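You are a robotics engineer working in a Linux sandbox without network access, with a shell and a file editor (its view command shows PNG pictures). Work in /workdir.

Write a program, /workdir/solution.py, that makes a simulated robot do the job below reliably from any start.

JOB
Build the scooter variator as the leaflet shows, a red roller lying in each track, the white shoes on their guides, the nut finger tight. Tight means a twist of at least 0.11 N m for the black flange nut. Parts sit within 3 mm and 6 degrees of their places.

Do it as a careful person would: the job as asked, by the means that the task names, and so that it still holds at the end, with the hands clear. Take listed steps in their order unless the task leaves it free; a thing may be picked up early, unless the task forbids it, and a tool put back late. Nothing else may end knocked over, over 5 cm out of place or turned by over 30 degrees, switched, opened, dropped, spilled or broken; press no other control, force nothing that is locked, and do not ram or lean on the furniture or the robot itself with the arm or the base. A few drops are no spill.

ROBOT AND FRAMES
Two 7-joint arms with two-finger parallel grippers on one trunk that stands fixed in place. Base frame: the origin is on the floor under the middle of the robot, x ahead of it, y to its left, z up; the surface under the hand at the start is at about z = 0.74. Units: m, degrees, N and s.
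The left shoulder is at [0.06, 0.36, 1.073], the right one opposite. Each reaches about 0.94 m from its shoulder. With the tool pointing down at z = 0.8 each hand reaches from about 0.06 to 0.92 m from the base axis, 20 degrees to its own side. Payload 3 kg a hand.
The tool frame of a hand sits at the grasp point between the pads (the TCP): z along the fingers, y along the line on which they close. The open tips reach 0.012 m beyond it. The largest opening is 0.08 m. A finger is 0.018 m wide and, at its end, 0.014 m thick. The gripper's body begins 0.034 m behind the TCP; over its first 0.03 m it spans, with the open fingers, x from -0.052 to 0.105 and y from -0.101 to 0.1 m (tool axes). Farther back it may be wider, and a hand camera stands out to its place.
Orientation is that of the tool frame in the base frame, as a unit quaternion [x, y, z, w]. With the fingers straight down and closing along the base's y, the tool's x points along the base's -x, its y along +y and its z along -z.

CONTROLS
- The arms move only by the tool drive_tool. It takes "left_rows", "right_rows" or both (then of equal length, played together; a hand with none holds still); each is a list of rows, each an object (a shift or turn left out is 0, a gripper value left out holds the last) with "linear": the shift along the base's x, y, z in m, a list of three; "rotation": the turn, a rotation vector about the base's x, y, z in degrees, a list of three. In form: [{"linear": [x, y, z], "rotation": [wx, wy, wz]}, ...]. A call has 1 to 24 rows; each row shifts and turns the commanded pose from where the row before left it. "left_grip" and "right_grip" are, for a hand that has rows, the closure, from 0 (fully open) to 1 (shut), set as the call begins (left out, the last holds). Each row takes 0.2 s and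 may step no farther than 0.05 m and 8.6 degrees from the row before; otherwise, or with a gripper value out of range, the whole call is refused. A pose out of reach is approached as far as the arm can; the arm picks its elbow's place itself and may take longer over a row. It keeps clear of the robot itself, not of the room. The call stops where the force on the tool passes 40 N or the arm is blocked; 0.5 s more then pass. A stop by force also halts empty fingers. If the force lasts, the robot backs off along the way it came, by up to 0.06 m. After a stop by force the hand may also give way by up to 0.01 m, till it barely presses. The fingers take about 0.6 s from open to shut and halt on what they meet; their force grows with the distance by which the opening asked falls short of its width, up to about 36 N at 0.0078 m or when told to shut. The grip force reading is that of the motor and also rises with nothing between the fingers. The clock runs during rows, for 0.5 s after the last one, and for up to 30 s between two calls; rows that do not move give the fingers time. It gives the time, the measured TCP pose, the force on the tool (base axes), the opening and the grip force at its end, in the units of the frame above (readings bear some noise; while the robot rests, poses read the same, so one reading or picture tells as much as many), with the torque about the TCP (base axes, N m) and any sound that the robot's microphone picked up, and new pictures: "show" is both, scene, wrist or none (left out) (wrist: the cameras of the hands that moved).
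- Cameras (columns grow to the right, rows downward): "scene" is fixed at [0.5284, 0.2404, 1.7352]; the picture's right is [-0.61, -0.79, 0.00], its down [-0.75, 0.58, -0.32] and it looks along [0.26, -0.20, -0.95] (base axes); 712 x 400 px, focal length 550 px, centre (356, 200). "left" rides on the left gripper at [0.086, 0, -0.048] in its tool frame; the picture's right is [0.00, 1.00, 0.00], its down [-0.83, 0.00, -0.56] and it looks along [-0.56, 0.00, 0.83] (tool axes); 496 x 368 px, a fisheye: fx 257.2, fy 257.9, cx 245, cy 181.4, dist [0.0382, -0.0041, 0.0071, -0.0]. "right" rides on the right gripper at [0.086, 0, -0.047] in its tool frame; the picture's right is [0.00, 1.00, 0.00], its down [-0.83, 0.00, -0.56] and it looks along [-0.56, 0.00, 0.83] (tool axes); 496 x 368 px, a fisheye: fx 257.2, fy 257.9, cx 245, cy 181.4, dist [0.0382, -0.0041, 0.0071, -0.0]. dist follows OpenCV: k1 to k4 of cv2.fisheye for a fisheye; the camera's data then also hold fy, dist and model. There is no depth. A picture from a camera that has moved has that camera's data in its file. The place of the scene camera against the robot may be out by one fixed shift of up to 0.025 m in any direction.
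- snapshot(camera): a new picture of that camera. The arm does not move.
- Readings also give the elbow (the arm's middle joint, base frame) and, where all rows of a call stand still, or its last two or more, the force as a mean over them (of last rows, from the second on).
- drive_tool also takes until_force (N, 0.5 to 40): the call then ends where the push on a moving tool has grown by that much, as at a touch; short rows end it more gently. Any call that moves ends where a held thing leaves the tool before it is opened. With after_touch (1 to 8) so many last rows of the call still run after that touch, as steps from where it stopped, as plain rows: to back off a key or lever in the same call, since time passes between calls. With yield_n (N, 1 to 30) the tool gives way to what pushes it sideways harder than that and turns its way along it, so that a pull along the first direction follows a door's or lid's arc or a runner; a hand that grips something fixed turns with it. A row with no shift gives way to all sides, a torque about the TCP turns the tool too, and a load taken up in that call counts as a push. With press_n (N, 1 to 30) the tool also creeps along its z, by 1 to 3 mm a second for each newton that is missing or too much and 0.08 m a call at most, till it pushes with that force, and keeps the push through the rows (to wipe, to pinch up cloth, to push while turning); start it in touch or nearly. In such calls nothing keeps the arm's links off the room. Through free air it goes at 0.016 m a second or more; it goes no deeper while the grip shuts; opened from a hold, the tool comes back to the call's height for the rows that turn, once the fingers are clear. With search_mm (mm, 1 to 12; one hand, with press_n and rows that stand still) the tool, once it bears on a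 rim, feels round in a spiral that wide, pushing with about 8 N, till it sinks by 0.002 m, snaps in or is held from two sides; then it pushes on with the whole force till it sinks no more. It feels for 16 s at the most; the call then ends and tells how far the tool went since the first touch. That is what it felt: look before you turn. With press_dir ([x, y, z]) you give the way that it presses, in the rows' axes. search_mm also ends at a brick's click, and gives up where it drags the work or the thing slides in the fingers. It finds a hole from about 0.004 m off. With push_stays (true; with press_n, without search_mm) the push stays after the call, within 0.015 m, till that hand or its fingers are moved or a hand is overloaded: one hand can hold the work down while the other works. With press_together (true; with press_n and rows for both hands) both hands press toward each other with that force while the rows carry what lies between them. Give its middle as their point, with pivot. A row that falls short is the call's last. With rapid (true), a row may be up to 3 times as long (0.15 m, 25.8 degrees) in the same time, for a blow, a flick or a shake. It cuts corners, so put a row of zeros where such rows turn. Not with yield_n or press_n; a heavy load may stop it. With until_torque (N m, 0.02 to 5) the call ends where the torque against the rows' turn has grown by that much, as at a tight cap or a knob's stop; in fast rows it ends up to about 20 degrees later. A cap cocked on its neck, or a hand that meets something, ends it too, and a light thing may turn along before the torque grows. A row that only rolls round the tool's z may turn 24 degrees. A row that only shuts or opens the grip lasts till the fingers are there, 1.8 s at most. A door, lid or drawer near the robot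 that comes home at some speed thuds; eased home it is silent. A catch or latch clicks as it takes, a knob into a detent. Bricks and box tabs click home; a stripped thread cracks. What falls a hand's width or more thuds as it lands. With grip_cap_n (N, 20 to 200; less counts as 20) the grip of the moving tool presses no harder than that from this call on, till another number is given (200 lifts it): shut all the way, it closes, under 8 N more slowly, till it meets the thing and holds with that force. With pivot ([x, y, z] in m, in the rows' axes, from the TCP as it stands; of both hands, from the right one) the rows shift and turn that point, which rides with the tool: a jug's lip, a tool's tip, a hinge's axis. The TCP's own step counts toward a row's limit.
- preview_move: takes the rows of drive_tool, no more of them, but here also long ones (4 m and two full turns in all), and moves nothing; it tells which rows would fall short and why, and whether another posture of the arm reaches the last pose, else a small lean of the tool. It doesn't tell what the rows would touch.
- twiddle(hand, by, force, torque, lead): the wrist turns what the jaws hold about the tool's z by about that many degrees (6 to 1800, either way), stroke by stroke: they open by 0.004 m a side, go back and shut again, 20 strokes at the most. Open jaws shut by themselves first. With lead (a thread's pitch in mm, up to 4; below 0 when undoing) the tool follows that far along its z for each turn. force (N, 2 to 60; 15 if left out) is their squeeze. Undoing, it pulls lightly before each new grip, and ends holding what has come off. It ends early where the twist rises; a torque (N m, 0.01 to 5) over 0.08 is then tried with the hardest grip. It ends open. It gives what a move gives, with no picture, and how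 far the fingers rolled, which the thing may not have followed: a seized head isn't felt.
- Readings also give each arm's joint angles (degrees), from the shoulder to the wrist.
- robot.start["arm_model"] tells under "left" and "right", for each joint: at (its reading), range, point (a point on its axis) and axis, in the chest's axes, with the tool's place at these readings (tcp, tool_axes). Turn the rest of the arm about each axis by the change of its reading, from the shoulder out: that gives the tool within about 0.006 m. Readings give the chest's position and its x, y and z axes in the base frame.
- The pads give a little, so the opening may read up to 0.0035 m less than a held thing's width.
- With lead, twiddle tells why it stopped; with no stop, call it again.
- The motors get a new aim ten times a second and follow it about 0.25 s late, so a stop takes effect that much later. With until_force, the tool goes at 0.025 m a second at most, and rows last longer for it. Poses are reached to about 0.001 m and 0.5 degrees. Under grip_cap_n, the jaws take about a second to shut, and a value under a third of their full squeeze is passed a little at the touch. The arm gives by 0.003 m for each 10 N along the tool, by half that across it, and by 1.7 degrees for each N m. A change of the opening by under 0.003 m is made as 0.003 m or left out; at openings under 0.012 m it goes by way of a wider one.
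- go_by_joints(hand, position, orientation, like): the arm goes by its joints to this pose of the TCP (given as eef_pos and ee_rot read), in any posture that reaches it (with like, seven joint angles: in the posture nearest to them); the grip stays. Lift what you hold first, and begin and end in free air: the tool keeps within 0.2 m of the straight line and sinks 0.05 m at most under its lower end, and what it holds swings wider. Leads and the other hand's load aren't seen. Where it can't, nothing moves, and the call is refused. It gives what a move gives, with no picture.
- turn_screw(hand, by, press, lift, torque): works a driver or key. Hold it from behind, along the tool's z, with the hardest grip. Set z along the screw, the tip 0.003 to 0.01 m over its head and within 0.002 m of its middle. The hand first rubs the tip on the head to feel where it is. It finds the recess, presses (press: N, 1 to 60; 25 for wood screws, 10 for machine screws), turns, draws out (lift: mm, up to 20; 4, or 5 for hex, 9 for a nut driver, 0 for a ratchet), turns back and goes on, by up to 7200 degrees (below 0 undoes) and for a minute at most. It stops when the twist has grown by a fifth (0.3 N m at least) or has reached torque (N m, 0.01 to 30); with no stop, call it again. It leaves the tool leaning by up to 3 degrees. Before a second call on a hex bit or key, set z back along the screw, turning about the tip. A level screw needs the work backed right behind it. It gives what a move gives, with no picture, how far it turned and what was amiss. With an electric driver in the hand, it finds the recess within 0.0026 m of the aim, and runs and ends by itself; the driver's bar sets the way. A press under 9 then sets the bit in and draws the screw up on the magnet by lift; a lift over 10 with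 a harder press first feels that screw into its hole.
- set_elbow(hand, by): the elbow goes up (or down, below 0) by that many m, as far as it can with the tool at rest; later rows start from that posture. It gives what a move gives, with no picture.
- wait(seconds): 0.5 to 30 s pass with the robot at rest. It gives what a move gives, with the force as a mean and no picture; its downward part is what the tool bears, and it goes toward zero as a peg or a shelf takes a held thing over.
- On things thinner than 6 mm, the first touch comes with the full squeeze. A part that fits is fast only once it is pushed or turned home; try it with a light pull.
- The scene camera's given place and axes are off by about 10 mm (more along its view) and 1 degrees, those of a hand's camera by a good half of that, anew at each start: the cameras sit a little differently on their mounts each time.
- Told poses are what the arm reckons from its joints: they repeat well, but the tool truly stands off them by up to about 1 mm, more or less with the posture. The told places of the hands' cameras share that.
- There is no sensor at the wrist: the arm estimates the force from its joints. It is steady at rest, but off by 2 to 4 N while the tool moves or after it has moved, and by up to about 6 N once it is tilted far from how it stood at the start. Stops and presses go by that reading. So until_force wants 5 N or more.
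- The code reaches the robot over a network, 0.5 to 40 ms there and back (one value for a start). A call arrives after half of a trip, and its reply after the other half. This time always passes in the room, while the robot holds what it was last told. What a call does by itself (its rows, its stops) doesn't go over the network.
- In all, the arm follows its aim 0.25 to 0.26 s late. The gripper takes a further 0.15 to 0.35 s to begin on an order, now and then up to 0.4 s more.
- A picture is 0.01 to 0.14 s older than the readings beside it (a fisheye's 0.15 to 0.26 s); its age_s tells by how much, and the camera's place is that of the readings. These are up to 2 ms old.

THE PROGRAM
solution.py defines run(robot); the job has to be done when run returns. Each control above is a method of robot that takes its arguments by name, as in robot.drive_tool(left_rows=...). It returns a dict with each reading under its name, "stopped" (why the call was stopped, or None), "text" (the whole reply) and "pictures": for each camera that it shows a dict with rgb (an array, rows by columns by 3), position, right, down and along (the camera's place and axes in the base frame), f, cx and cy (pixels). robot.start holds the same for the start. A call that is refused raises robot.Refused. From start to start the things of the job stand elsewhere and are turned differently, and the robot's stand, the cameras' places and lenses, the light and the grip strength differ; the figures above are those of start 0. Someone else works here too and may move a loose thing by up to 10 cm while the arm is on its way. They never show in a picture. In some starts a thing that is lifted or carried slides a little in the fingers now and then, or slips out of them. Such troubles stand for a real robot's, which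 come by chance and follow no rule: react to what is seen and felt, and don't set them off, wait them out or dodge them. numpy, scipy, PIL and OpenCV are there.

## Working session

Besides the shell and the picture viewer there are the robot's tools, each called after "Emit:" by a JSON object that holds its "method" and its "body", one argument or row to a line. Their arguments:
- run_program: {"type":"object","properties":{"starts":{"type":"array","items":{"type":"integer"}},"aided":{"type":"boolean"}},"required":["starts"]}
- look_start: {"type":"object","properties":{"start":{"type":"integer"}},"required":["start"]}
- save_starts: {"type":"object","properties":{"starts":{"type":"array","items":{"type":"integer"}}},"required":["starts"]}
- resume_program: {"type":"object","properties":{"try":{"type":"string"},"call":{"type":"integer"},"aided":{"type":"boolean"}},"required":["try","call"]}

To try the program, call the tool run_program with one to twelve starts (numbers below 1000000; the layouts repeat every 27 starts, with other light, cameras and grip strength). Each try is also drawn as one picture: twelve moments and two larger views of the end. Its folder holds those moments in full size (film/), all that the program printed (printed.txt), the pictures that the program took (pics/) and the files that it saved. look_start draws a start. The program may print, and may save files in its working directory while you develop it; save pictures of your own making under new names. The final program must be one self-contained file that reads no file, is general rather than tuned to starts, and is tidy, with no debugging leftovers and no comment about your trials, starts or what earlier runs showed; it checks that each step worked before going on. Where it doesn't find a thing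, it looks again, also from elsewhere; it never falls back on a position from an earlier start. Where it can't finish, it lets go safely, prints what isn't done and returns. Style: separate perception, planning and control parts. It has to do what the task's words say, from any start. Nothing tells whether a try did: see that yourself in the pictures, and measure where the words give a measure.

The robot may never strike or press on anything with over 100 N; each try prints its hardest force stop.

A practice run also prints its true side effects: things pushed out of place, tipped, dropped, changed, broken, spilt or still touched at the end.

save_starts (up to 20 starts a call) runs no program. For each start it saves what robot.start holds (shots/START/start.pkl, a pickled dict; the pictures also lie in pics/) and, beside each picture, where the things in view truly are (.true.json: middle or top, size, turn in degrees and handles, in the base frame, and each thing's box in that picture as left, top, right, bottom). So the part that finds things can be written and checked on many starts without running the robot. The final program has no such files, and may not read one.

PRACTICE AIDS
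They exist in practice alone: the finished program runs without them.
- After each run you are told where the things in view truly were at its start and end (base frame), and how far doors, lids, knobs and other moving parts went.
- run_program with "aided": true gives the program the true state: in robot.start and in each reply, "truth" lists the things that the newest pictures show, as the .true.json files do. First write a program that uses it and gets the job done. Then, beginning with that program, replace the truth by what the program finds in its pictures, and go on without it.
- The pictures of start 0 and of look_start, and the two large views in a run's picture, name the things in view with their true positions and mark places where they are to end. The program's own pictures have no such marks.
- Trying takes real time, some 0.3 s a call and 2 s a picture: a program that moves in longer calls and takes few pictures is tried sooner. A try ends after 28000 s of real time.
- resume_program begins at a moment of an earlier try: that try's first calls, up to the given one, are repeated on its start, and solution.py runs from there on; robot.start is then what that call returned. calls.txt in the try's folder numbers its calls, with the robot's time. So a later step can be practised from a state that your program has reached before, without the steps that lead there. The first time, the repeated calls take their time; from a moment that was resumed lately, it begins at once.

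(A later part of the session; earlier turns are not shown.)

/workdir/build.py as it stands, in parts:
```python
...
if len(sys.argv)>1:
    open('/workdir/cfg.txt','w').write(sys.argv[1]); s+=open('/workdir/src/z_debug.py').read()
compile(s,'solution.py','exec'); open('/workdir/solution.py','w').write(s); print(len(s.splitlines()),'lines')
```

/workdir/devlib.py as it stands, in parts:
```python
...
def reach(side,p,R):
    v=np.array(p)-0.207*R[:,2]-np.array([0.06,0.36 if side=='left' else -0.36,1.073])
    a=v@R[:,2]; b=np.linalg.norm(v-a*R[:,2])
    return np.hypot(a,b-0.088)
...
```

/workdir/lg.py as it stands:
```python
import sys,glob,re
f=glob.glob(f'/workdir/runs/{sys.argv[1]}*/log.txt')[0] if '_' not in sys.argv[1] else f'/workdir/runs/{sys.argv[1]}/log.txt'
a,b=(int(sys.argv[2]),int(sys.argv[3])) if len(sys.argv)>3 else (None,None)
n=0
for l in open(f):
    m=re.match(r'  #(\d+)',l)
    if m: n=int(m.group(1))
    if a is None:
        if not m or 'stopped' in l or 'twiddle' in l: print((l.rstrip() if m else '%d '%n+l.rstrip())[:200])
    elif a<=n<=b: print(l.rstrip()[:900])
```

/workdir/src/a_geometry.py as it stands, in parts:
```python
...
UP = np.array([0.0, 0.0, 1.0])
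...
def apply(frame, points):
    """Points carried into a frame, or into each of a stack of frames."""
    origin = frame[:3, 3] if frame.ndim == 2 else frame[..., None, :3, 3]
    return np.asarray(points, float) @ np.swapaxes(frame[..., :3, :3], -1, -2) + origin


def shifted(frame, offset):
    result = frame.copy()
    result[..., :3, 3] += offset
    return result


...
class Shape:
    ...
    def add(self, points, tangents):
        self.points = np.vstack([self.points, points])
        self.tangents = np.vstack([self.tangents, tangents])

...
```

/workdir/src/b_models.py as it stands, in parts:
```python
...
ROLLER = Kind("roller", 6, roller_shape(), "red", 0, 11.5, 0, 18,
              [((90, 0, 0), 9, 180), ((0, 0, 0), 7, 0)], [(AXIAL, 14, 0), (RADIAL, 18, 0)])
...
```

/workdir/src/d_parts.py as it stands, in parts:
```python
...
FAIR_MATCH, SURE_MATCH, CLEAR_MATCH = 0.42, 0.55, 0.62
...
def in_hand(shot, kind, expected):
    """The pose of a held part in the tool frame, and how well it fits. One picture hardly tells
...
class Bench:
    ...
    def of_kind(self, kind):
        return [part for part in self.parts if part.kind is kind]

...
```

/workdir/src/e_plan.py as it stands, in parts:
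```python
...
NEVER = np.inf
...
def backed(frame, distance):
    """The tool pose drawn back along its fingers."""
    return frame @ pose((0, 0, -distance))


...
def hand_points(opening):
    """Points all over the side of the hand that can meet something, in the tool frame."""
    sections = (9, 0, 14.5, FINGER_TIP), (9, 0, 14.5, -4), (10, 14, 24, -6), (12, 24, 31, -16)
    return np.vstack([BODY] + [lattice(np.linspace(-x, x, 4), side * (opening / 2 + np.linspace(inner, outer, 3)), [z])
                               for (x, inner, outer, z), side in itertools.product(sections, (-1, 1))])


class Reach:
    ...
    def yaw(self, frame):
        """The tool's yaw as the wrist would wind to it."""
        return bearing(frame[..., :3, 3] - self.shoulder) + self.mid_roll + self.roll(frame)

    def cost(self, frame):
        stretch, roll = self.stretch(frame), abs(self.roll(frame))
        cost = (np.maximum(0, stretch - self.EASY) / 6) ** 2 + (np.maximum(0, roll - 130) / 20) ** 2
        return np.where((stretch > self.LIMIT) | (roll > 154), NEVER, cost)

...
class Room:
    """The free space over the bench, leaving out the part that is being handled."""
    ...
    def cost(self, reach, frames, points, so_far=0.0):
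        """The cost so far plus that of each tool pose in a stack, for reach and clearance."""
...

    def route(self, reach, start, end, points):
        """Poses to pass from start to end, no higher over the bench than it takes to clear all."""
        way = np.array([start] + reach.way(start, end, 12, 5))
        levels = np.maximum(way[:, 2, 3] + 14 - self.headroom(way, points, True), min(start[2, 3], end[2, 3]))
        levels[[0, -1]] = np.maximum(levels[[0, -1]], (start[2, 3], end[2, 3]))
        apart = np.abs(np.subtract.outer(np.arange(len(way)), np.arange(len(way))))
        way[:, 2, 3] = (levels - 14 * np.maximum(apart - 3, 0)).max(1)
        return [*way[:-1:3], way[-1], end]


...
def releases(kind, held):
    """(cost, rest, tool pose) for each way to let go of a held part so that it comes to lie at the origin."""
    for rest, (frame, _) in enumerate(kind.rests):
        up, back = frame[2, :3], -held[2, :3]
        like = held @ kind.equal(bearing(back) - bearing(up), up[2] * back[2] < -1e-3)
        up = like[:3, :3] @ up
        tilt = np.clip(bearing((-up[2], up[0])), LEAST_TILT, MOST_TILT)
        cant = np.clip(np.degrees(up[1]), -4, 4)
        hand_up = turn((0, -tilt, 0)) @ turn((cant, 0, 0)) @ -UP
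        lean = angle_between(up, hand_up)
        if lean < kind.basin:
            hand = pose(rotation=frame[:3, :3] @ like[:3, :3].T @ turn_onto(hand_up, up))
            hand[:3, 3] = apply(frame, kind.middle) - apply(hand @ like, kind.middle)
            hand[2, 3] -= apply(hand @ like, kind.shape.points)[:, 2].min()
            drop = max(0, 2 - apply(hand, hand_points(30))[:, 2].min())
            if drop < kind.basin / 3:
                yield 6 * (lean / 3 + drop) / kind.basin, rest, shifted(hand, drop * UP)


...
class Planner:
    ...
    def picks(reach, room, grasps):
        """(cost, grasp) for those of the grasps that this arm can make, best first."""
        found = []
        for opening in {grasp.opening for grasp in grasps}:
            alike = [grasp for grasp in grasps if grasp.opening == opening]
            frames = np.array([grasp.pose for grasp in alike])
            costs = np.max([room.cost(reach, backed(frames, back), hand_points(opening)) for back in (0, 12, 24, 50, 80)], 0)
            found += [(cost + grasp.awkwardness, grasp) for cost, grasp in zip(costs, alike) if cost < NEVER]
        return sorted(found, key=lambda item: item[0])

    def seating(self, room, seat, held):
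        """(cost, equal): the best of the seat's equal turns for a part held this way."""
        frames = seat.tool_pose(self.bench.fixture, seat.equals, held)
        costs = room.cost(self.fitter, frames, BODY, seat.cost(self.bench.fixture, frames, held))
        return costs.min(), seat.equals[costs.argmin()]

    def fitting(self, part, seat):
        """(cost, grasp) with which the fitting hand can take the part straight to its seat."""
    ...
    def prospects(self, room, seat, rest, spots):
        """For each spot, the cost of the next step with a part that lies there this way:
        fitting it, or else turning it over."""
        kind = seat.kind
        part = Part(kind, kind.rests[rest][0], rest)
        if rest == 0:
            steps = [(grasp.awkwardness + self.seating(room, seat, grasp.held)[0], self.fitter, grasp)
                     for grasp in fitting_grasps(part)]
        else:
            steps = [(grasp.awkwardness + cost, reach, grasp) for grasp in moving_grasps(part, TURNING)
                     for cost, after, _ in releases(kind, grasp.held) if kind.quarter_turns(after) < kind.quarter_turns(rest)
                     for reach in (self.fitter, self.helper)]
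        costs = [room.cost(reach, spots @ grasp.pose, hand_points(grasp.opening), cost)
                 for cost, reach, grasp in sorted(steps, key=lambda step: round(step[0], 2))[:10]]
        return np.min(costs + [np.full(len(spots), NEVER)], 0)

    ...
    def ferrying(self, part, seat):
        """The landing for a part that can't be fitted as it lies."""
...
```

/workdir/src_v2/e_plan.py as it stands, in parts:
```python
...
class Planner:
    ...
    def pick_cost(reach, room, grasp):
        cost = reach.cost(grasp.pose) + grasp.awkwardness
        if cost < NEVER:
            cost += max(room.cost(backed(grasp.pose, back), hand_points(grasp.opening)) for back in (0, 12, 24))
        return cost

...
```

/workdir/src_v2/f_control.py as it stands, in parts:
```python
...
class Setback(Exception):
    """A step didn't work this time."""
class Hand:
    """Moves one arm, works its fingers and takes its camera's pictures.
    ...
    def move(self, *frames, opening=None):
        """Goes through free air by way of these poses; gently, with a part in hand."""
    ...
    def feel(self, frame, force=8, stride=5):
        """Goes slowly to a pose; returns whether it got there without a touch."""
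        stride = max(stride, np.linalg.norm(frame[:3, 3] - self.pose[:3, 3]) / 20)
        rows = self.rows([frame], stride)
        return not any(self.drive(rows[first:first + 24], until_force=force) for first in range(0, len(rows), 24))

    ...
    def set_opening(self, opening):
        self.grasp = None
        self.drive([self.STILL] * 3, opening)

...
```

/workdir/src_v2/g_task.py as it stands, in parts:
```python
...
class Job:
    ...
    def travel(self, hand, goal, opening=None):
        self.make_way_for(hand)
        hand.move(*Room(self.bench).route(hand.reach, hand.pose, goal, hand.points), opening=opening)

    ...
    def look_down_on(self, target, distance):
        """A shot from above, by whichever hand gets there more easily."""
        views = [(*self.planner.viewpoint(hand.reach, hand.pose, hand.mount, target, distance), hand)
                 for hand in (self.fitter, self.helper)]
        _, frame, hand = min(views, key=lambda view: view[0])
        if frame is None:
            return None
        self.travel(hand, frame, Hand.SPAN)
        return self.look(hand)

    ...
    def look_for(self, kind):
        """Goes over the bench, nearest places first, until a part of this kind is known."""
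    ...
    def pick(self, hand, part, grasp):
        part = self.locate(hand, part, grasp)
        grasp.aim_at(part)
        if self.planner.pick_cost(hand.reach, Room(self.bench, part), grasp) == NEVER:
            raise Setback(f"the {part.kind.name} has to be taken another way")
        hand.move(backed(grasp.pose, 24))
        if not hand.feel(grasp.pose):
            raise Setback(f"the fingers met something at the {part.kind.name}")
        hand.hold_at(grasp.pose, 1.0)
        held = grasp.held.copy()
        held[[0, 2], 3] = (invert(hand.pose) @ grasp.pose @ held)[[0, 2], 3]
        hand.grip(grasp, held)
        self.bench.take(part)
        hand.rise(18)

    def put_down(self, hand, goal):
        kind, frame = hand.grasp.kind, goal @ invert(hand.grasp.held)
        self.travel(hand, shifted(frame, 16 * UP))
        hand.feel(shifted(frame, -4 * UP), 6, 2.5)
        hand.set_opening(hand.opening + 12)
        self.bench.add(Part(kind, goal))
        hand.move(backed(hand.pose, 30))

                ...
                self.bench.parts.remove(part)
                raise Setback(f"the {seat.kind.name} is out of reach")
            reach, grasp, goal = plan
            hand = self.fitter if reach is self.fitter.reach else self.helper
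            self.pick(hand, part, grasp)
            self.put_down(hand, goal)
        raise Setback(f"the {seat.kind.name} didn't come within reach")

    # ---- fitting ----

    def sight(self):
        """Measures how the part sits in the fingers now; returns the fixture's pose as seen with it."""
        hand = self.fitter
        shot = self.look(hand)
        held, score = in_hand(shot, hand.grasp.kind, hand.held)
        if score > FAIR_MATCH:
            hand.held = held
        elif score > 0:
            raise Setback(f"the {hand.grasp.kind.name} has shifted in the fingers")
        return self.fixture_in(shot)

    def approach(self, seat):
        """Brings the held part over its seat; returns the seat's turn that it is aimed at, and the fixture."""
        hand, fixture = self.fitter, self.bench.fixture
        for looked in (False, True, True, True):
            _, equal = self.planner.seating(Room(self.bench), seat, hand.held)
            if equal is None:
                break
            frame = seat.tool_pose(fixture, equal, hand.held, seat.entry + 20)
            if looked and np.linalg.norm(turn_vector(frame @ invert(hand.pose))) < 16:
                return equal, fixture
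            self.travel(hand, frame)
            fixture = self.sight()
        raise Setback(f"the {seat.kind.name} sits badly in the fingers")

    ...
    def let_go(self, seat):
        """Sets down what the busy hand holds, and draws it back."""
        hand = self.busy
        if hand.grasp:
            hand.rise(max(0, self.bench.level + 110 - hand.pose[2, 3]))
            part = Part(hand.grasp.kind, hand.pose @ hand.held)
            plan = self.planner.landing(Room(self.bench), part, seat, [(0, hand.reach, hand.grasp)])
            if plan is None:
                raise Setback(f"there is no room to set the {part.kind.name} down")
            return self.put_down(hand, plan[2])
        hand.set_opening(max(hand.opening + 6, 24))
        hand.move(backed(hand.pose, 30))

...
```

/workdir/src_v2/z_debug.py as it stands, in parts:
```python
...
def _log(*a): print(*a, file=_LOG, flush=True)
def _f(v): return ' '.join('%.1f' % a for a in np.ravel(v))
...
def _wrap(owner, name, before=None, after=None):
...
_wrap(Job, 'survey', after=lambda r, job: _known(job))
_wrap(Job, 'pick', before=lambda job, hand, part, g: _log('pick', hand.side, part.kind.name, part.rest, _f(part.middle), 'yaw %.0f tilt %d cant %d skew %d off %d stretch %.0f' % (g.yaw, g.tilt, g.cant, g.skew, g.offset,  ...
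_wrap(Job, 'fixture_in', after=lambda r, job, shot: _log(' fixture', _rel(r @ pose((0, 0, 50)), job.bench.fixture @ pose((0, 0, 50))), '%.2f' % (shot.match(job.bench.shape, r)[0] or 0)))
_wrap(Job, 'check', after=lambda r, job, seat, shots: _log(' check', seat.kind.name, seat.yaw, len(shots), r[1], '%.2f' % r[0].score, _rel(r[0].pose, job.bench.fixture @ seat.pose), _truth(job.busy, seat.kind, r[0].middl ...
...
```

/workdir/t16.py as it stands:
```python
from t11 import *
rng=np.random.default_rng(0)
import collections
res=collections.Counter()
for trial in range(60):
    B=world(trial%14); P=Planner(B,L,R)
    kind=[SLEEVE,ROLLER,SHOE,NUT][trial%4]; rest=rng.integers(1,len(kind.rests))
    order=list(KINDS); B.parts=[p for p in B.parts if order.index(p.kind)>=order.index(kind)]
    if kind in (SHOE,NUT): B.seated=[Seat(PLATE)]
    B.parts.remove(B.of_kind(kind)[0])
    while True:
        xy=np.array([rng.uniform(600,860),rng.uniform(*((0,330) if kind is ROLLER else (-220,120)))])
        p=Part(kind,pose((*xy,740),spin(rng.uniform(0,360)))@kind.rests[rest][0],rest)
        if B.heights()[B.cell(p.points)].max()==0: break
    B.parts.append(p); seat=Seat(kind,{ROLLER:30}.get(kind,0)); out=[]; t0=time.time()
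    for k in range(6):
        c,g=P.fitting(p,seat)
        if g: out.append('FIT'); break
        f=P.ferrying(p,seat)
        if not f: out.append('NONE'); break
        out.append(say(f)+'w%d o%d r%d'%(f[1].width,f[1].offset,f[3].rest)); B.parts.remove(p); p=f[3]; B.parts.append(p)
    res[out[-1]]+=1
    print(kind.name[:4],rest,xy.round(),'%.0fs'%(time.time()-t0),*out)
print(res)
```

```bash
cd /workdir; python - <<'EOF'
def sub(f,a,b,n=1):
    s=open(f).read(); assert a in s,(f,a); open(f,'w').write(s.replace(a,b) if n==0 else s.replace(a,b,n))
E,G,Z='src/e_plan.py','src/g_task.py','src/z_debug.py'
sub(E,"        if lean < kind.basin:\n","        if lean < (kind.basin if rest == 0 else min(kind.basin, 12)):\n")
sub(E,"yield 6 * (lean / 3 + drop) / kind.basin","yield (4 * lean + 6 * drop) / kind.basin")
sub(E,'''    def route(self''','''    def entry_cost(self, reach, frames, opening, so_far=0.0):
        """The same for open fingers that come up to each pose along their length."""
        costs = self.cost(reach, frames, hand_points(opening), so_far)
        for back in (12, 24, 60):
            left = costs < NEVER
            costs[left] = np.maximum(costs[left], self.cost(reach, backed(frames[left], back), hand_points(opening), so_far))
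        return costs

    def route(self''')
sub(E,'''            frames = np.array([grasp.pose for grasp in alike])
            costs = np.max([room.cost(reach, backed(frames, back), hand_points(opening)) for back in (0, 12, 24, 50, 80)], 0)
''','''            costs = room.entry_cost(reach, np.array([grasp.pose for grasp in alike]), opening)
''')
sub(E,"room.cost(reach, spots @ grasp.pose, hand_points(grasp.opening), cost)","room.entry_cost(reach, spots @ grasp.pose, grasp.opening + 4, cost)")
sub(G,"        if frame is None:\n            return None\n        self.travel(hand, frame, Hand.SPAN)","        if cost == NEVER:\n            return None\n        self.travel(hand, frame, Hand.SPAN)")
sub(G,"        _, frame, hand = min(views","        cost, frame, hand = min(views")
sub(G,"if self.planner.pick_cost(hand.reach, Room(self.bench, part), grasp) == NEVER:","if not self.planner.picks(hand.reach, Room(self.bench, part), [grasp]):")
s=open(G).read(); i=s.index('    def put_down'); j=s.index('    # ---- fitting')
s=s[:i]+'''    def put_down(self, hand, frame, part):
        self.travel(hand, shifted(frame, 16 * UP))
        spare = apply(frame, hand_points(round(hand.opening)))[:, 2].min() - self.bench.level
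        hand.feel(shifted(frame, -min(4, spare - 1) * UP), 6, 2.5)
        hand.set_opening(hand.opening + 12)
        self.bench.add(part)
        hand.move(backed(hand.pose, 30))

    def fetch(self, seat):
        """Gets a part for this seat into the fitting hand, by way of a nearer place if need be."""
        for _ in range(5):
            self.look_for(seat.kind)
            options = sorted(((*self.planner.fitting(part, seat), part) for part in self.bench.of_kind(seat.kind)),
                             key=lambda option: (option[2].score < SURE_MATCH, option[0], option[2].rest, -option[2].score))
            if options[0][1] is not None:
                return self.pick(self.fitter, options[0][2], options[0][1])
            for _, _, part in options:
                plan = self.planner.ferrying(part, seat)
                if plan is not None:
                    break
            else:
                self.bench.parts.remove(part)
                raise Setback(f"the {seat.kind.name} is out of reach")
            reach, grasp, *landing = plan
            hand = self.fitter if reach is self.fitter.reach else self.helper
            self.pick(hand, part, grasp)
            self.put_down(hand, *landing)
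        raise Setback(f"the {seat.kind.name} didn't come within reach")

'''+s[j:]
open(G,'w').write(s)
sub(G,'''        held, score = in_hand(shot, hand.grasp.kind, hand.held)
''','''        held, score = (None, 0) if hand.grasp.kind is ROLLER else in_hand(shot, hand.grasp.kind, hand.held)
''')
sub(G,'''            _, equal = self.planner.seating(Room(self.bench), seat, hand.held)
            if equal is None:''','''            cost, equal = self.planner.seating(Room(self.bench), seat, hand.held)
            if cost == NEVER:''')
sub(G,"[(0, hand.reach, hand.grasp)])","[(0, hand.reach, hand.grasp, hand.held)])")
sub(G,"return self.put_down(hand, plan[2])","return self.put_down(hand, *plan[2:])")
sub(Z,"'yaw %.0f tilt %d cant %d skew %d off %d stretch %.0f' % (g.yaw,","'w%d yaw %.0f tilt %d cant %d skew %d off %d stretch %.0f' % (g.width, hand.reach.yaw(g.pose),")
sub(Z,"_wrap(Job, 'fixture_in'","_wrap(Job, 'put_down', before=lambda job, hand, f, p: _log('put', hand.side, p.kind.name, p.rest, _f(p.middle)))\n_wrap(Job, 'fixture_in'")
EOF
python t16.py | grep -v "FIT$"; python build.py "{'attempts':3}"
```

```text
nut 1 [853. -49.] 0s NONE
Counter({'FIT': 59, 'NONE': 1})
1823 lines
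```

Emit:
{"method": "run_program", "body": {
  "starts": [1,3,4,5],
  "aided": true
}}

```text
start 1: the program ran to its end; ended at 885 s after 363 calls; force stops 0; side effects: none; picture: runs/020_start1/film.png
truly, at the start (base frame, m): pulley sleeve middle [0.767, -0.12, 0.761], turned -127.0 degrees; ramp plate middle [0.901, -0.122, 0.747], turned -83.0 degrees; red roller weight middle [0.759, 0.351, 0.757], turned 90.0 degrees; red roller weight middle [0.755, 0.33, 0.757], turned -90.0 degrees; red roller weight middle [0.763, 0.304, 0.757], turned -90.0 degrees; red roller weight middle [0.851, 0.38, 0.757], turned -90.0 degrees; red roller weight middle [0.855, 0.33, 0.757], turned -90.0 degrees; red roller weight middle [0.855, 0.28, 0.757], turned -90.0 degrees; white guide shoe middle [0.691, -0.11, 0.749], turned 5.0 degrees; white guide shoe middle [0.72, -0.23, 0.749], turned 28.0 degrees; white guide shoe middle [0.653, -0.206, 0.749], turned 24.0 degrees; black flange nut middle [0.793, -0.207, 0.746], turned -92.0 degrees
truly, at the end (base frame, m): ramp plate middle [0.785, 0.06, 0.801], turned 29.0 degrees; red roller weight middle [0.762, 0.048, 0.778], turned 30.0 degrees; white guide shoe middle [0.825, 0.06, 0.799], turned 0.0 degrees; white guide shoe middle [0.766, 0.095, 0.799], turned 120.0 degrees; white guide shoe middle [0.765, 0.026, 0.799], turned -120.0 degrees; black flange nut middle [0.785, 0.06, 0.815], turned -61.0 degrees; black damper rubber middle [0.685, -0.492, 0.754], turned -90.0 degrees; black damper rubber middle [0.685, -0.577, 0.754], turned -90.0 degrees; black damper rubber middle [0.81, -0.492, 0.754], turned -90.0 degrees; black damper rubber middle [0.81, -0.577, 0.754], turned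 -90.0 degrees

start 3: the program ran to its end; ended at 811 s after 336 calls; force stops 0; side effects: none; picture: runs/020_start3/film.png
truly, at the start (base frame, m): pulley sleeve middle [0.68, -0.001, 0.761], turned -67.0 degrees; ramp plate middle [0.831, -0.164, 0.747], turned -87.0 degrees; red roller weight middle [0.755, 0.38, 0.757], turned -90.0 degrees; red roller weight middle [0.755, 0.33, 0.757], turned -90.0 degrees; red roller weight middle [0.755, 0.28, 0.757], turned -90.0 degrees; red roller weight middle [0.854, 0.38, 0.757], turned -90.0 degrees; red roller weight middle [0.855, 0.33, 0.757], turned -90.0 degrees; red roller weight middle [0.855, 0.28, 0.757], turned -90.0 degrees; white guide shoe middle [0.706, -0.107, 0.749], turned -3.0 degrees; white guide shoe middle [0.7, -0.232, 0.749], turned -10.0 degrees; white guide shoe middle [0.656, -0.162, 0.749], turned 1.0 degrees; black flange nut middle [0.916, -0.199, 0.746], turned -82.0 degrees
truly, at the end (base frame, m): ramp plate middle [0.785, 0.06, 0.801], turned 29.0 degrees; red roller weight middle [0.762, 0.047, 0.778], turned 30.0 degrees; white guide shoe middle [0.825, 0.06, 0.799], turned -1.0 degrees; white guide shoe middle [0.765, 0.026, 0.799], turned -120.0 degrees; white guide shoe middle [0.766, 0.095, 0.799], turned 120.0 degrees; black flange nut middle [0.785, 0.06, 0.815], turned 63.0 degrees; black damper rubber middle [0.685, -0.492, 0.754], turned -90.0 degrees; black damper rubber middle [0.685, -0.577, 0.754], turned -90.0 degrees; black damper rubber middle [0.81, -0.492, 0.754], turned -90.0 degrees; black damper rubber middle [0.81, -0.577, 0.754], turned -90.0 degrees

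start 4: the program ran to its end; ended at 931 s after 382 calls; force stops 0; side effects: none; picture: runs/020_start4/film.png
truly, at the start (base frame, m): pulley sleeve middle [0.616, 0.034, 0.761], turned -83.0 degrees; ramp plate middle [0.869, -0.152, 0.747], turned -75.0 degrees; red roller weight middle [0.755, 0.38, 0.757], turned -90.0 degrees; red roller weight middle [0.755, 0.33, 0.757], turned -90.0 degrees; red roller weight middle [0.755, 0.28, 0.757], turned -90.0 degrees; red roller weight middle [0.855, 0.38, 0.757], turned -90.0 degrees; red roller weight middle [0.855, 0.33, 0.757], turned -90.0 degrees; red roller weight middle [0.856, 0.28, 0.757], turned -90.0 degrees; white guide shoe middle [0.74, -0.063, 0.749], turned 2.0 degrees; white guide shoe middle [0.656, -0.118, 0.749], turned 26.0 degrees; white guide shoe middle [0.625, -0.274, 0.749], turned 10.0 degrees; black flange nut middle [0.762, -0.312, 0.746], turned -68.0 degrees
truly, at the end (base frame, m): ramp plate middle [0.785, 0.06, 0.801], turned 29.0 degrees; red roller weight middle [0.762, 0.047, 0.778], turned 30.0 degrees; white guide shoe middle [0.766, 0.095, 0.799], turned 120.0 degrees; white guide shoe middle [0.825, 0.06, 0.799], turned 0.0 degrees; white guide shoe middle [0.765, 0.026, 0.799], turned -120.0 degrees; black flange nut middle [0.785, 0.06, 0.815], turned 118.0 degrees; black damper rubber middle [0.685, -0.492, 0.754], turned -90.0 degrees; black damper rubber middle [0.685, -0.577, 0.754], turned -90.0 degrees; black damper rubber middle [0.81, -0.492, 0.754], turned -90.0 degrees; black damper rubber middle [0.81, -0.577, 0.754], turned -90.0 degrees
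#163 Setback: the fingers met something at the roller.
#279 Setback: the shoe is out of reach.

start 5: the program ran to its end; ended at 1408 s after 482 calls; force stops 0; side effects: none; picture: runs/020_start5/film.png
truly, at the start (base frame, m): pulley sleeve middle [0.693, -0.102, 0.761], turned -64.0 degrees; ramp plate middle [0.854, -0.076, 0.747], turned -82.0 degrees; red roller weight middle [0.755, 0.38, 0.757], turned -90.0 degrees; red roller weight middle [0.755, 0.33, 0.757], turned -90.0 degrees; red roller weight middle [0.755, 0.28, 0.757], turned -90.0 degrees; red roller weight middle [0.855, 0.38, 0.757], turned -90.0 degrees; red roller weight middle [0.855, 0.33, 0.757], turned -90.0 degrees; red roller weight middle [0.855, 0.28, 0.757], turned -90.0 degrees; white guide shoe middle [0.624, -0.149, 0.749], turned -34.0 degrees; white guide shoe middle [0.716, -0.169, 0.749], turned 36.0 degrees; white guide shoe middle [0.781, -0.238, 0.749], turned 27.0 degrees; black flange nut middle [0.831, -0.276, 0.746], turned -92.0 degrees; black damper rubber middle [0.685, -0.492, 0.754], turned -90.0 degrees
truly, at the end (base frame, m): ramp plate middle [0.785, 0.06, 0.801], turned 29.0 degrees; red roller weight middle [0.785, 0.086, 0.778], turned -90.0 degrees; red roller weight middle [0.763, 0.073, 0.778], turned -30.0 degrees; white guide shoe middle [0.825, 0.06, 0.799], turned -1.0 degrees; white guide shoe middle [0.765, 0.095, 0.799], turned 120.0 degrees; white guide shoe middle [0.765, 0.026, 0.799], turned -120.0 degrees; black flange nut middle [0.785, 0.06, 0.815], turned -120.0 degrees; black damper rubber middle [0.685, -0.492, 0.754], turned -90.0 degrees; black damper rubber middle [0.685, -0.577, 0.754],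 turned -90.0 degrees; black damper rubber middle [0.81, -0.492, 0.754], turned -90.0 degrees; black damper rubber middle [0.81, -0.577, 0.754], turned -90.0 degrees
#99 Setback: the roller is not as it was.
#130 Setback: the fingers met something at the roller.
#366 Setback: the nut doesn't come tight.
#424 Setback: no nut is to be seen.
#482 Setback: no nut is to be seen.
tion.py", line 1760, in new
    r = old(*a, **k)
  File "solution.py", line 1714, in fit
    raise Setback(f"the {seat.kind.name} could not be fitted")
<run_path>.Setback: the nut could not be fitted
```

```bash
cd /workdir; python lg.py 020_start1 | grep -v fixture | cut -c1-150; for s in 3 4 5; do grep -E "twiddle|end;" runs/020_start$s/log.txt | cut -c1-220; done
```

```text
34 known: rol(759,352,759)0.78 rol(854,332,759)0.74 rol(763,305,759)0.81 rol(753,331,751)0.77 rol(852,384,751)0.73 rol(854,282,759)0.74 ram(900,-121,7
34 === fit sleeve 0 call 34 clock 77.5
34 pick right sleeve 0 766.4 -119.4 762.7 w24 yaw 60 tilt 0 cant 0 skew 0 off 0 stretch 666
38  seen sleeve 0 765.3 -121.6 762.6 0.65 true 1.7 1.6 -1.6 yaw -127
42 put right sleeve 0 657.3 -50.8 762.7
  #44 r 10 til_force=6 | 657.8 -49.9 767.6 F -0.2 0.2 -0.4 w23.7 stopped in row 10 (right hand): the force on the tool changed by as much as was asked
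46 pick left sleeve 0 657.3 -50.8 762.7 w24 yaw -150 tilt 0 cant 0 skew 0 off 0 stretch 642
52  seen sleeve 0 659.6 -46.9 762.7 0.65 true -0.6 -1.1 -1.7 yaw -126
58  in hand -0.1 0.3 0.0 / -0.2 -0.0 0.0 0.73 true 0.1 -0.7 -1.7 yaw 23
60  in hand -3.1 0.1 2.5 / -0.1 3.9 0.0 0.64 true -2.9 -2.0 0.4 yaw 38
  #63 l 15 til_force=7 | 782.2 59.3 836.7 F 4.4 -1.8 -2.4 w23.4 stopped in row 9 (left hand): the force on the tool changed by as much as was asked; t
  #64 l 2 press_n=10 search_mm=2 | 784.7 59.9 800.0 F 2.2 -0.9 3.4 w23.4 stopped in row 2 (left hand): it sank and bears again, or is held from two si
68  check sleeve 0 1 True 0.68 -0.5 -0.2 -0.5 / 0.1 -0.3 -0.0 true 0.2 -1.0 -1.2 yaw 37
71  check sleeve 0 1 True 0.85 0.5 -0.0 0.1 / 0.0 0.2 0.0 true -0.8 -1.2 -1.8 yaw 37
71 === fit roller 30 call 71 clock 155.1
71 pick left roller 0 763.3 305.1 758.7 w14 yaw -92 tilt 0 cant 0 skew 0 off 4 stretch 625
75  seen roller 0 762.9 305.2 758.7 0.81 true 0.1 -1.2 -1.7 yaw -90
90  check roller 30 1 True 0.78 0.1 0.0 -0.3 / 0.0 0.0 0.5 true 0.1 -1.3 -1.4 yaw -150
90 === fit roller 90 call 90 clock 182.8
90 pick left roller 0 850.7 381.0 758.7 w14 yaw -90 tilt 0 cant -3 skew 0 off 4 stretch 699
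94  seen roller 0 851.0 381.6 758.7 0.81 true -0.0 -1.6 -1.7 yaw -90
108  check roller 90 1 True 0.49 -0.7 0.2 -0.3 / 0.0 -0.1 0.1 true -0.5 -1.4 -1.4 yaw -90
110  check roller 90 2 True 0.52 -0.6 -0.1 -0.6 / 0.0 -0.2 0.7 true -0.6 -1.1 -1.1 yaw -90
110 === fit roller 150 call 110 clock 214.2
110 pick left roller 0 854.0 331.6 758.7 w14 yaw -87 tilt 0 cant -6 skew 0 off 4 stretch 693
114  seen roller 0 854.2 331.3 758.7 0.78 true 0.8 -1.3 -1.7 yaw -90
128  check roller 150 1 True 0.64 -0.1 0.0 -0.3 / -0.0 0.0 -0.3 true 0.3 -1.2 -1.4 yaw -30
128 === fit roller 210 call 128 clock 241.2
128 pick left roller 0 854.1 281.6 758.7 w14 yaw -87 tilt 0 cant -6 skew 0 off 4 stretch 697
132  seen roller 0 854.3 281.4 758.7 0.78 true 0.7 -1.4 -1.7 yaw -90
147  check roller 210 1 True 0.67 -0.3 0.4 -0.2 / -0.0 -0.0 -0.6 true -0.4 -1.6 -1.5 yaw 30
147 === fit roller 270 call 147 clock 269.7
147 pick left roller 0 758.6 352.2 758.7 w14 yaw -92 tilt 0 cant 0 skew 0 off -4 stretch 619
151  seen roller 0 758.2 352.4 758.7 0.86 true 0.8 -1.4 -1.7 yaw 90
165  check roller 270 1 False 0.00 -0.1 0.0 0.0 / 0.0 -0.0 0.1 true 0.8 -1.2 -1.7 yaw 90
167  check roller 270 2 True 0.61 0.5 0.2 -0.1 / -0.0 0.1 -0.0 true 0.2 -1.4 -1.6 yaw 90
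167 === fit roller 330 call 167 clock 302.7
167 pick left roller 0 754.8 330.0 758.7 w14 yaw -91 tilt 0 cant 0 skew 0 off 4 stretch 616
171  seen roller 0 754.5 331.1 758.6 0.84 true 0.5 -1.1 -1.6 yaw -90
185  check roller 330 1 True 0.79 -0.1 -0.5 -0.2 / 0.0 -0.0 -0.6 true -0.7 -0.7 -1.5 yaw 150
187  check roller 30 1 True 0.49 -0.4 -0.0 -0.1 / -0.0 -0.0 0.0 true -0.3 -1.2 -1.6 yaw -150
187  check roller 90 1 True 0.54 0.2 -0.2 -0.0 / -0.0 0.0 0.5 true -0.4 -1.0 -1.7 yaw -90
187  check roller 150 1 True 0.64 0.2 0.0 -0.1 / -0.0 0.0 -0.0 true 0.0 -1.2 -1.6 yaw -30
187  check roller 210 1 True 0.68 -0.1 0.5 -0.0 / -0.1 -0.0 -0.1 true -0.7 -0.7 -1.6 yaw 30
187  check roller 270 1 True 0.64 0.4 0.2 -0.0 / -0.0 0.0 0.2 true 0.3 -1.4 -1.7 yaw 90
187  check roller 330 1 True 0.65 -0.5 -0.3 -0.0 / 0.1 -0.0 0.6 true -0.3 -0.9 -1.7 yaw 150
187 === fit ramp plate 0 call 187 clock 334.9
187 pick right ramp plate 0 900.3 -120.8 744.7 w24 yaw 188 tilt 44 cant 0 skew 0 off 0 stretch 700
194  seen ramp plate 0 900.8 -121.7 744.5 0.74 true 0.2 -0.3 2.5 yaw -83
198 put right ramp plate 0 625.3 -34.8 744.7
  #200 r 10 til_force=6 | 622.6 -34.9 762.1 F -0.2 0.9 2.2 w23.4 stopped in row 10 (right hand): the force on the tool changed by as much as was asked
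202 pick left ramp plate 0 625.3 -34.8 744.7 w24 yaw -120 tilt 0 cant 0 skew 0 off 0 stretch 611
209  seen ramp plate 0 627.2 -34.1 744.3 0.77 true -0.2 -0.9 2.7 yaw -90
215  in hand -0.3 0.1 0.1 / -0.0 0.3 0.2 0.73 true -0.2 -1.2 3.5 yaw 30
217  in hand -0.0 0.0 0.1 / 0.0 0.0 0.1 0.69 true -0.7 -1.2 3.0 yaw 30
221  in hand -0.1 -0.0 0.1 / 0.0 -0.0 -0.0 0.75 true -0.8 -1.2 3.6 yaw 30
228  check ramp plate 0 1 True 0.77 -0.0 -0.1 -0.8 / 0.0 0.3 -0.1 true -0.2 -1.1 3.1 yaw 30
230  check ramp plate 0 1 True 0.86 -0.1 -0.1 -0.8 / -0.1 -0.2 -0.2 true -0.2 -1.1 3.1 yaw 30
230 === fit shoe 0 call 230 clock 418.8
230 pick left shoe 0 691.1 -108.9 751.7 w18 yaw -173 tilt 12 cant 0 skew 0 off 0 stretch 678
234  seen shoe 0 690.7 -108.7 751.7 0.78 true 0.3 -1.3 -2.7 yaw 5
240  in hand 1.0 -0.0 0.0 / -0.0 -0.1 0.0 0.80 true 0.2 -0.6 -3.7 yaw 0
242  in hand 0.1 0.0 0.0 / -0.0 0.0 0.0 0.81 true 0.6 -1.7 -3.2 yaw 0
  #244 l 6 til_force=7 | 823.2 60.7 820.7 F 4.7 -2.9 -0.6 w17.3 stopped in row 5 (left hand): the force on the tool changed by as much as was asked; t
  #245 l 2 press_n=10 search_mm=2 | 824.1 60.6 814.2 F -3.4 -2.2 2.3 w17.3 stopped in row 2 (left hand): it sank and bears again, or is held from two 
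249  check shoe 0 1 True 0.80 -0.1 0.3 0.1 / -0.1 -0.2 0.4 true -1.2 -1.5 -3.1 yaw 0
249 === fit shoe 120 call 249 clock 453.1
249 pick right shoe 0 720.0 -229.4 751.7 w16 yaw -62 tilt 0 cant 0 skew 0 off 0 stretch 595
255  seen shoe 0 719.2 -228.7 751.6 0.85 true 0.8 -1.3 -2.6 yaw 28
259 put right shoe 0 657.3 -130.8 751.7
  #261 r 9 til_force=6 | 657.3 -131.5 757.5 F -0.8 1.0 1.3 w15.4 stopped in row 9 (right hand): the force on the tool changed by as much as was asked;
263 pick left shoe 0 657.3 -130.8 751.7 w18 yaw -150 tilt 0 cant 0 skew 0 off 0 stretch 693
269  seen shoe 0 658.0 -131.6 751.7 0.85 true -0.0 -1.4 -2.7 yaw 30
275  in hand 0.2 0.1 0.0 / -0.1 0.1 0.2 0.91 true 0.5 -0.0 -2.6 yaw 120
277  in hand 0.0 0.0 0.0 / -0.1 0.1 0.1 0.90 true -0.0 -0.1 -2.4 yaw 120
284  check shoe 120 1 True 0.93 -0.5 -0.3 0.0 / 0.1 0.1 0.3 true 0.2 -1.6 -3.0 yaw 120
284 === fit shoe 240 call 284 clock 517.2
284 pick right shoe 0 653.1 -205.5 751.7 w16 yaw -65 tilt 0 cant 0 skew 0 off 0 stretch 536
289  seen shoe 0 651.9 -205.3 751.7 0.82 true 1.1 -0.7 -2.7 yaw 24
293 put right shoe 0 625.3 -162.8 751.7
  #295 r 9 til_force=6 | 625.1 -162.1 757.8 F 0.1 0.0 0.4 w15.4 stopped in row 9 (right hand): the force on the tool changed by as much as was asked; 
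297 pick left shoe 0 625.3 -162.8 751.7 w18 yaw -150 tilt 0 cant 0 skew 0 off 0 stretch 690
303  seen shoe 0 625.9 -162.5 751.7 0.86 true 0.1 -0.5 -2.7 yaw 29
310  in hand 0.4 0.0 0.0 / -0.1 -0.0 0.2 0.92 true -0.1 -1.8 -2.7 yaw -120
312  in hand 0.0 -0.0 0.0 / -0.0 -0.0 0.1 0.91 true -0.6 -1.0 -3.2 yaw -120
319  check shoe 240 1 True 0.93 -0.4 0.2 -0.1 / -0.1 0.0 -0.3 true 0.1 -0.6 -2.9 yaw -120
321  check shoe 0 1 True 0.82 -0.4 0.2 -0.1 / 0.0 -0.1 0.4 true 0.0 -1.4 -2.9 yaw 0
321  check shoe 120 1 True 0.86 0.5 -0.1 -0.1 / 0.2 0.0 0.2 true 0.3 -0.8 -2.9 yaw 120
321  check shoe 240 1 True 0.71 0.2 1.0 -0.3 / -0.2 -0.0 0.6 true -0.5 -1.5 -2.7 yaw -120
321 === fit nut 0 call 321 clock 584.8
321 pick right nut 0 792.5 -204.8 747.7 w17 yaw -7 tilt 0 cant 0 skew 0 off 0 stretch 670
326  seen nut 0 791.4 -206.0 747.6 0.73 true 1.6 -1.0 -1.6 yaw -92
330 put right nut 0 657.3 -130.8 747.7
  #332 r 9 til_force=6 | 657.6 -129.7 757.7 F -0.7 0.7 -0.4 w16.3 stopped in row 9 (right hand): the force on the tool changed by as much as was asked
334 pick left nut 0 657.3 -130.8 747.7 w17 yaw -60 tilt 0 cant 0 skew 0 off 0 stretch 694
339  seen nut 0 659.0 -129.4 747.7 0.83 true -0.0 -0.6 -1.7 yaw -92
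345  in hand -0.3 0.1 0.0 / -0.0 0.2 0.0 0.91 true -0.2 -1.2 -0.8 yaw -31
347  in hand -0.0 0.0 0.0 / -0.0 0.1 0.0 0.84 true -0.2 -0.7 -1.4 yaw -30
  #349 l 4 til_force=7 | 785.6 60.3 833.5 F 1.3 -1.3 1.9 w16.3 stopped in row 4 (left hand): the force on the tool changed by as much as was asked; th
  #350 l twiddle by=1800 force=20 torque=0.3 lead=1.25 | 785.9 60.0 830.6 F 2.7 0.8 0.7 w26.6
  #351 l twiddle by=1800 force=20 torque=0.3 lead=1.25 | 785.6 60.5 828.1 F 1.6 -1.5 1.7 w27.5
  #352 l twiddle by=1800 force=20 torque=0.3 lead=1.25 | 785.6 60.5 826.9 F 0.6 -1.3 1.0 w27.4 the twist at the wrist rose to the torque asked for
  #353 l twiddle by=1800 force=20 torque=0.3 lead=1.25 | 784.9 60.9 829.5 F 1.6 -0.6 1.4 w27.0 the twist at the wrist rose to the torque asked for
357  check nut 0 1 True 0.49 0.0 -0.3 -0.1 / 0.1 -0.1 -0.0 true -0.3 -0.9 -1.6 yaw -61
359  check nut 0 2 True 0.56 -0.2 -0.1 -0.4 / 0.0 -0.2 -0.0 true 0.0 -1.1 -1.3 yaw -61
361  check nut 0 1 True 0.65 -0.2 -0.0 0.0 / 0.1 -0.1 -0.1 true -0.0 -1.2 -1.7 yaw -61
363 end; real time 455
  #324 l twiddle by=1800 force=20 torque=0.3 lead=1.25 | 785.2 59.9 829.7 F 2.3 -1.4 -0.5 w26.8 
  #325 l twiddle by=1800 force=20 torque=0.3 lead=1.25 | 785.4 60.3 827.6 F 0.8 -0.7 0.6 w27.6 
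  #326 l twiddle by=1800 force=20 torque=0.3 lead=1.25 | 785.4 60.1 827.5 F -0.1 0.0 1.0 w27.2 the twist at the wrist rose to the torque asked for
  #327 l twiddle by=1800 force=20 torque=0.3 lead=1.25 | 785.4 60.6 827.5 F 1.2 -0.6 0.7 w27.2 the twist at the wrist rose to the torque asked for
end; real time 433
  #371 l twiddle by=1800 force=20 torque=0.3 lead=1.25 | 785.3 59.8 828.7 F 1.2 0.9 -1.5 w26.5 
  #372 l twiddle by=1800 force=20 torque=0.3 lead=1.25 | 785.2 60.2 825.5 F 0.2 -0.8 1.6 w26.5 
  #373 l twiddle by=1800 force=20 torque=0.3 lead=1.25 | 785.2 60.9 824.8 F 1.3 -1.5 -1.0 w27.3 the twist at the wrist rose to the torque asked for
  #374 l twiddle by=1800 force=20 torque=0.3 lead=1.25 | 785.4 60.1 824.9 F 1.3 -1.6 -0.7 w27.3 it turns too hard, or the strokes slip, at about 0.26 N m
end; real time 506
  #360 l twiddle by=1800 force=20 torque=0.3 lead=1.25 | 785.7 59.7 830.1 F -0.3 -0.2 0.8 w26.8 
  #361 l twiddle by=1800 force=20 torque=0.3 lead=1.25 | 785.5 59.4 828.6 F 1.1 -1.4 0.5 w26.8 
  #362 l twiddle by=1800 force=20 torque=0.3 lead=1.25 | 785.9 59.2 828.4 F 0.6 -0.1 0.7 w27.4 the twist at the wrist rose to the torque asked for
  #363 l twiddle by=1800 force=20 torque=0.3 lead=1.25 | 786.1 59.4 829.5 F 0.2 0.6 1.0 w27.4 
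  #364 l twiddle by=1800 force=20 torque=0.3 lead=1.25 | 784.3 60.0 830.3 F 0.4 -2.3 -1.4 w29.1 
  #365 l twiddle by=1800 force=20 torque=0.3 lead=1.25 | 784.9 58.9 830.8 F 0.9 -0.7 -0.1 w28.9 
  #366 l twiddle by=1800 force=20 torque=0.3 lead=1.25 | 785.6 59.2 831.4 F 0.9 1.4 -0.7 w28.7 
end; real time 818
```

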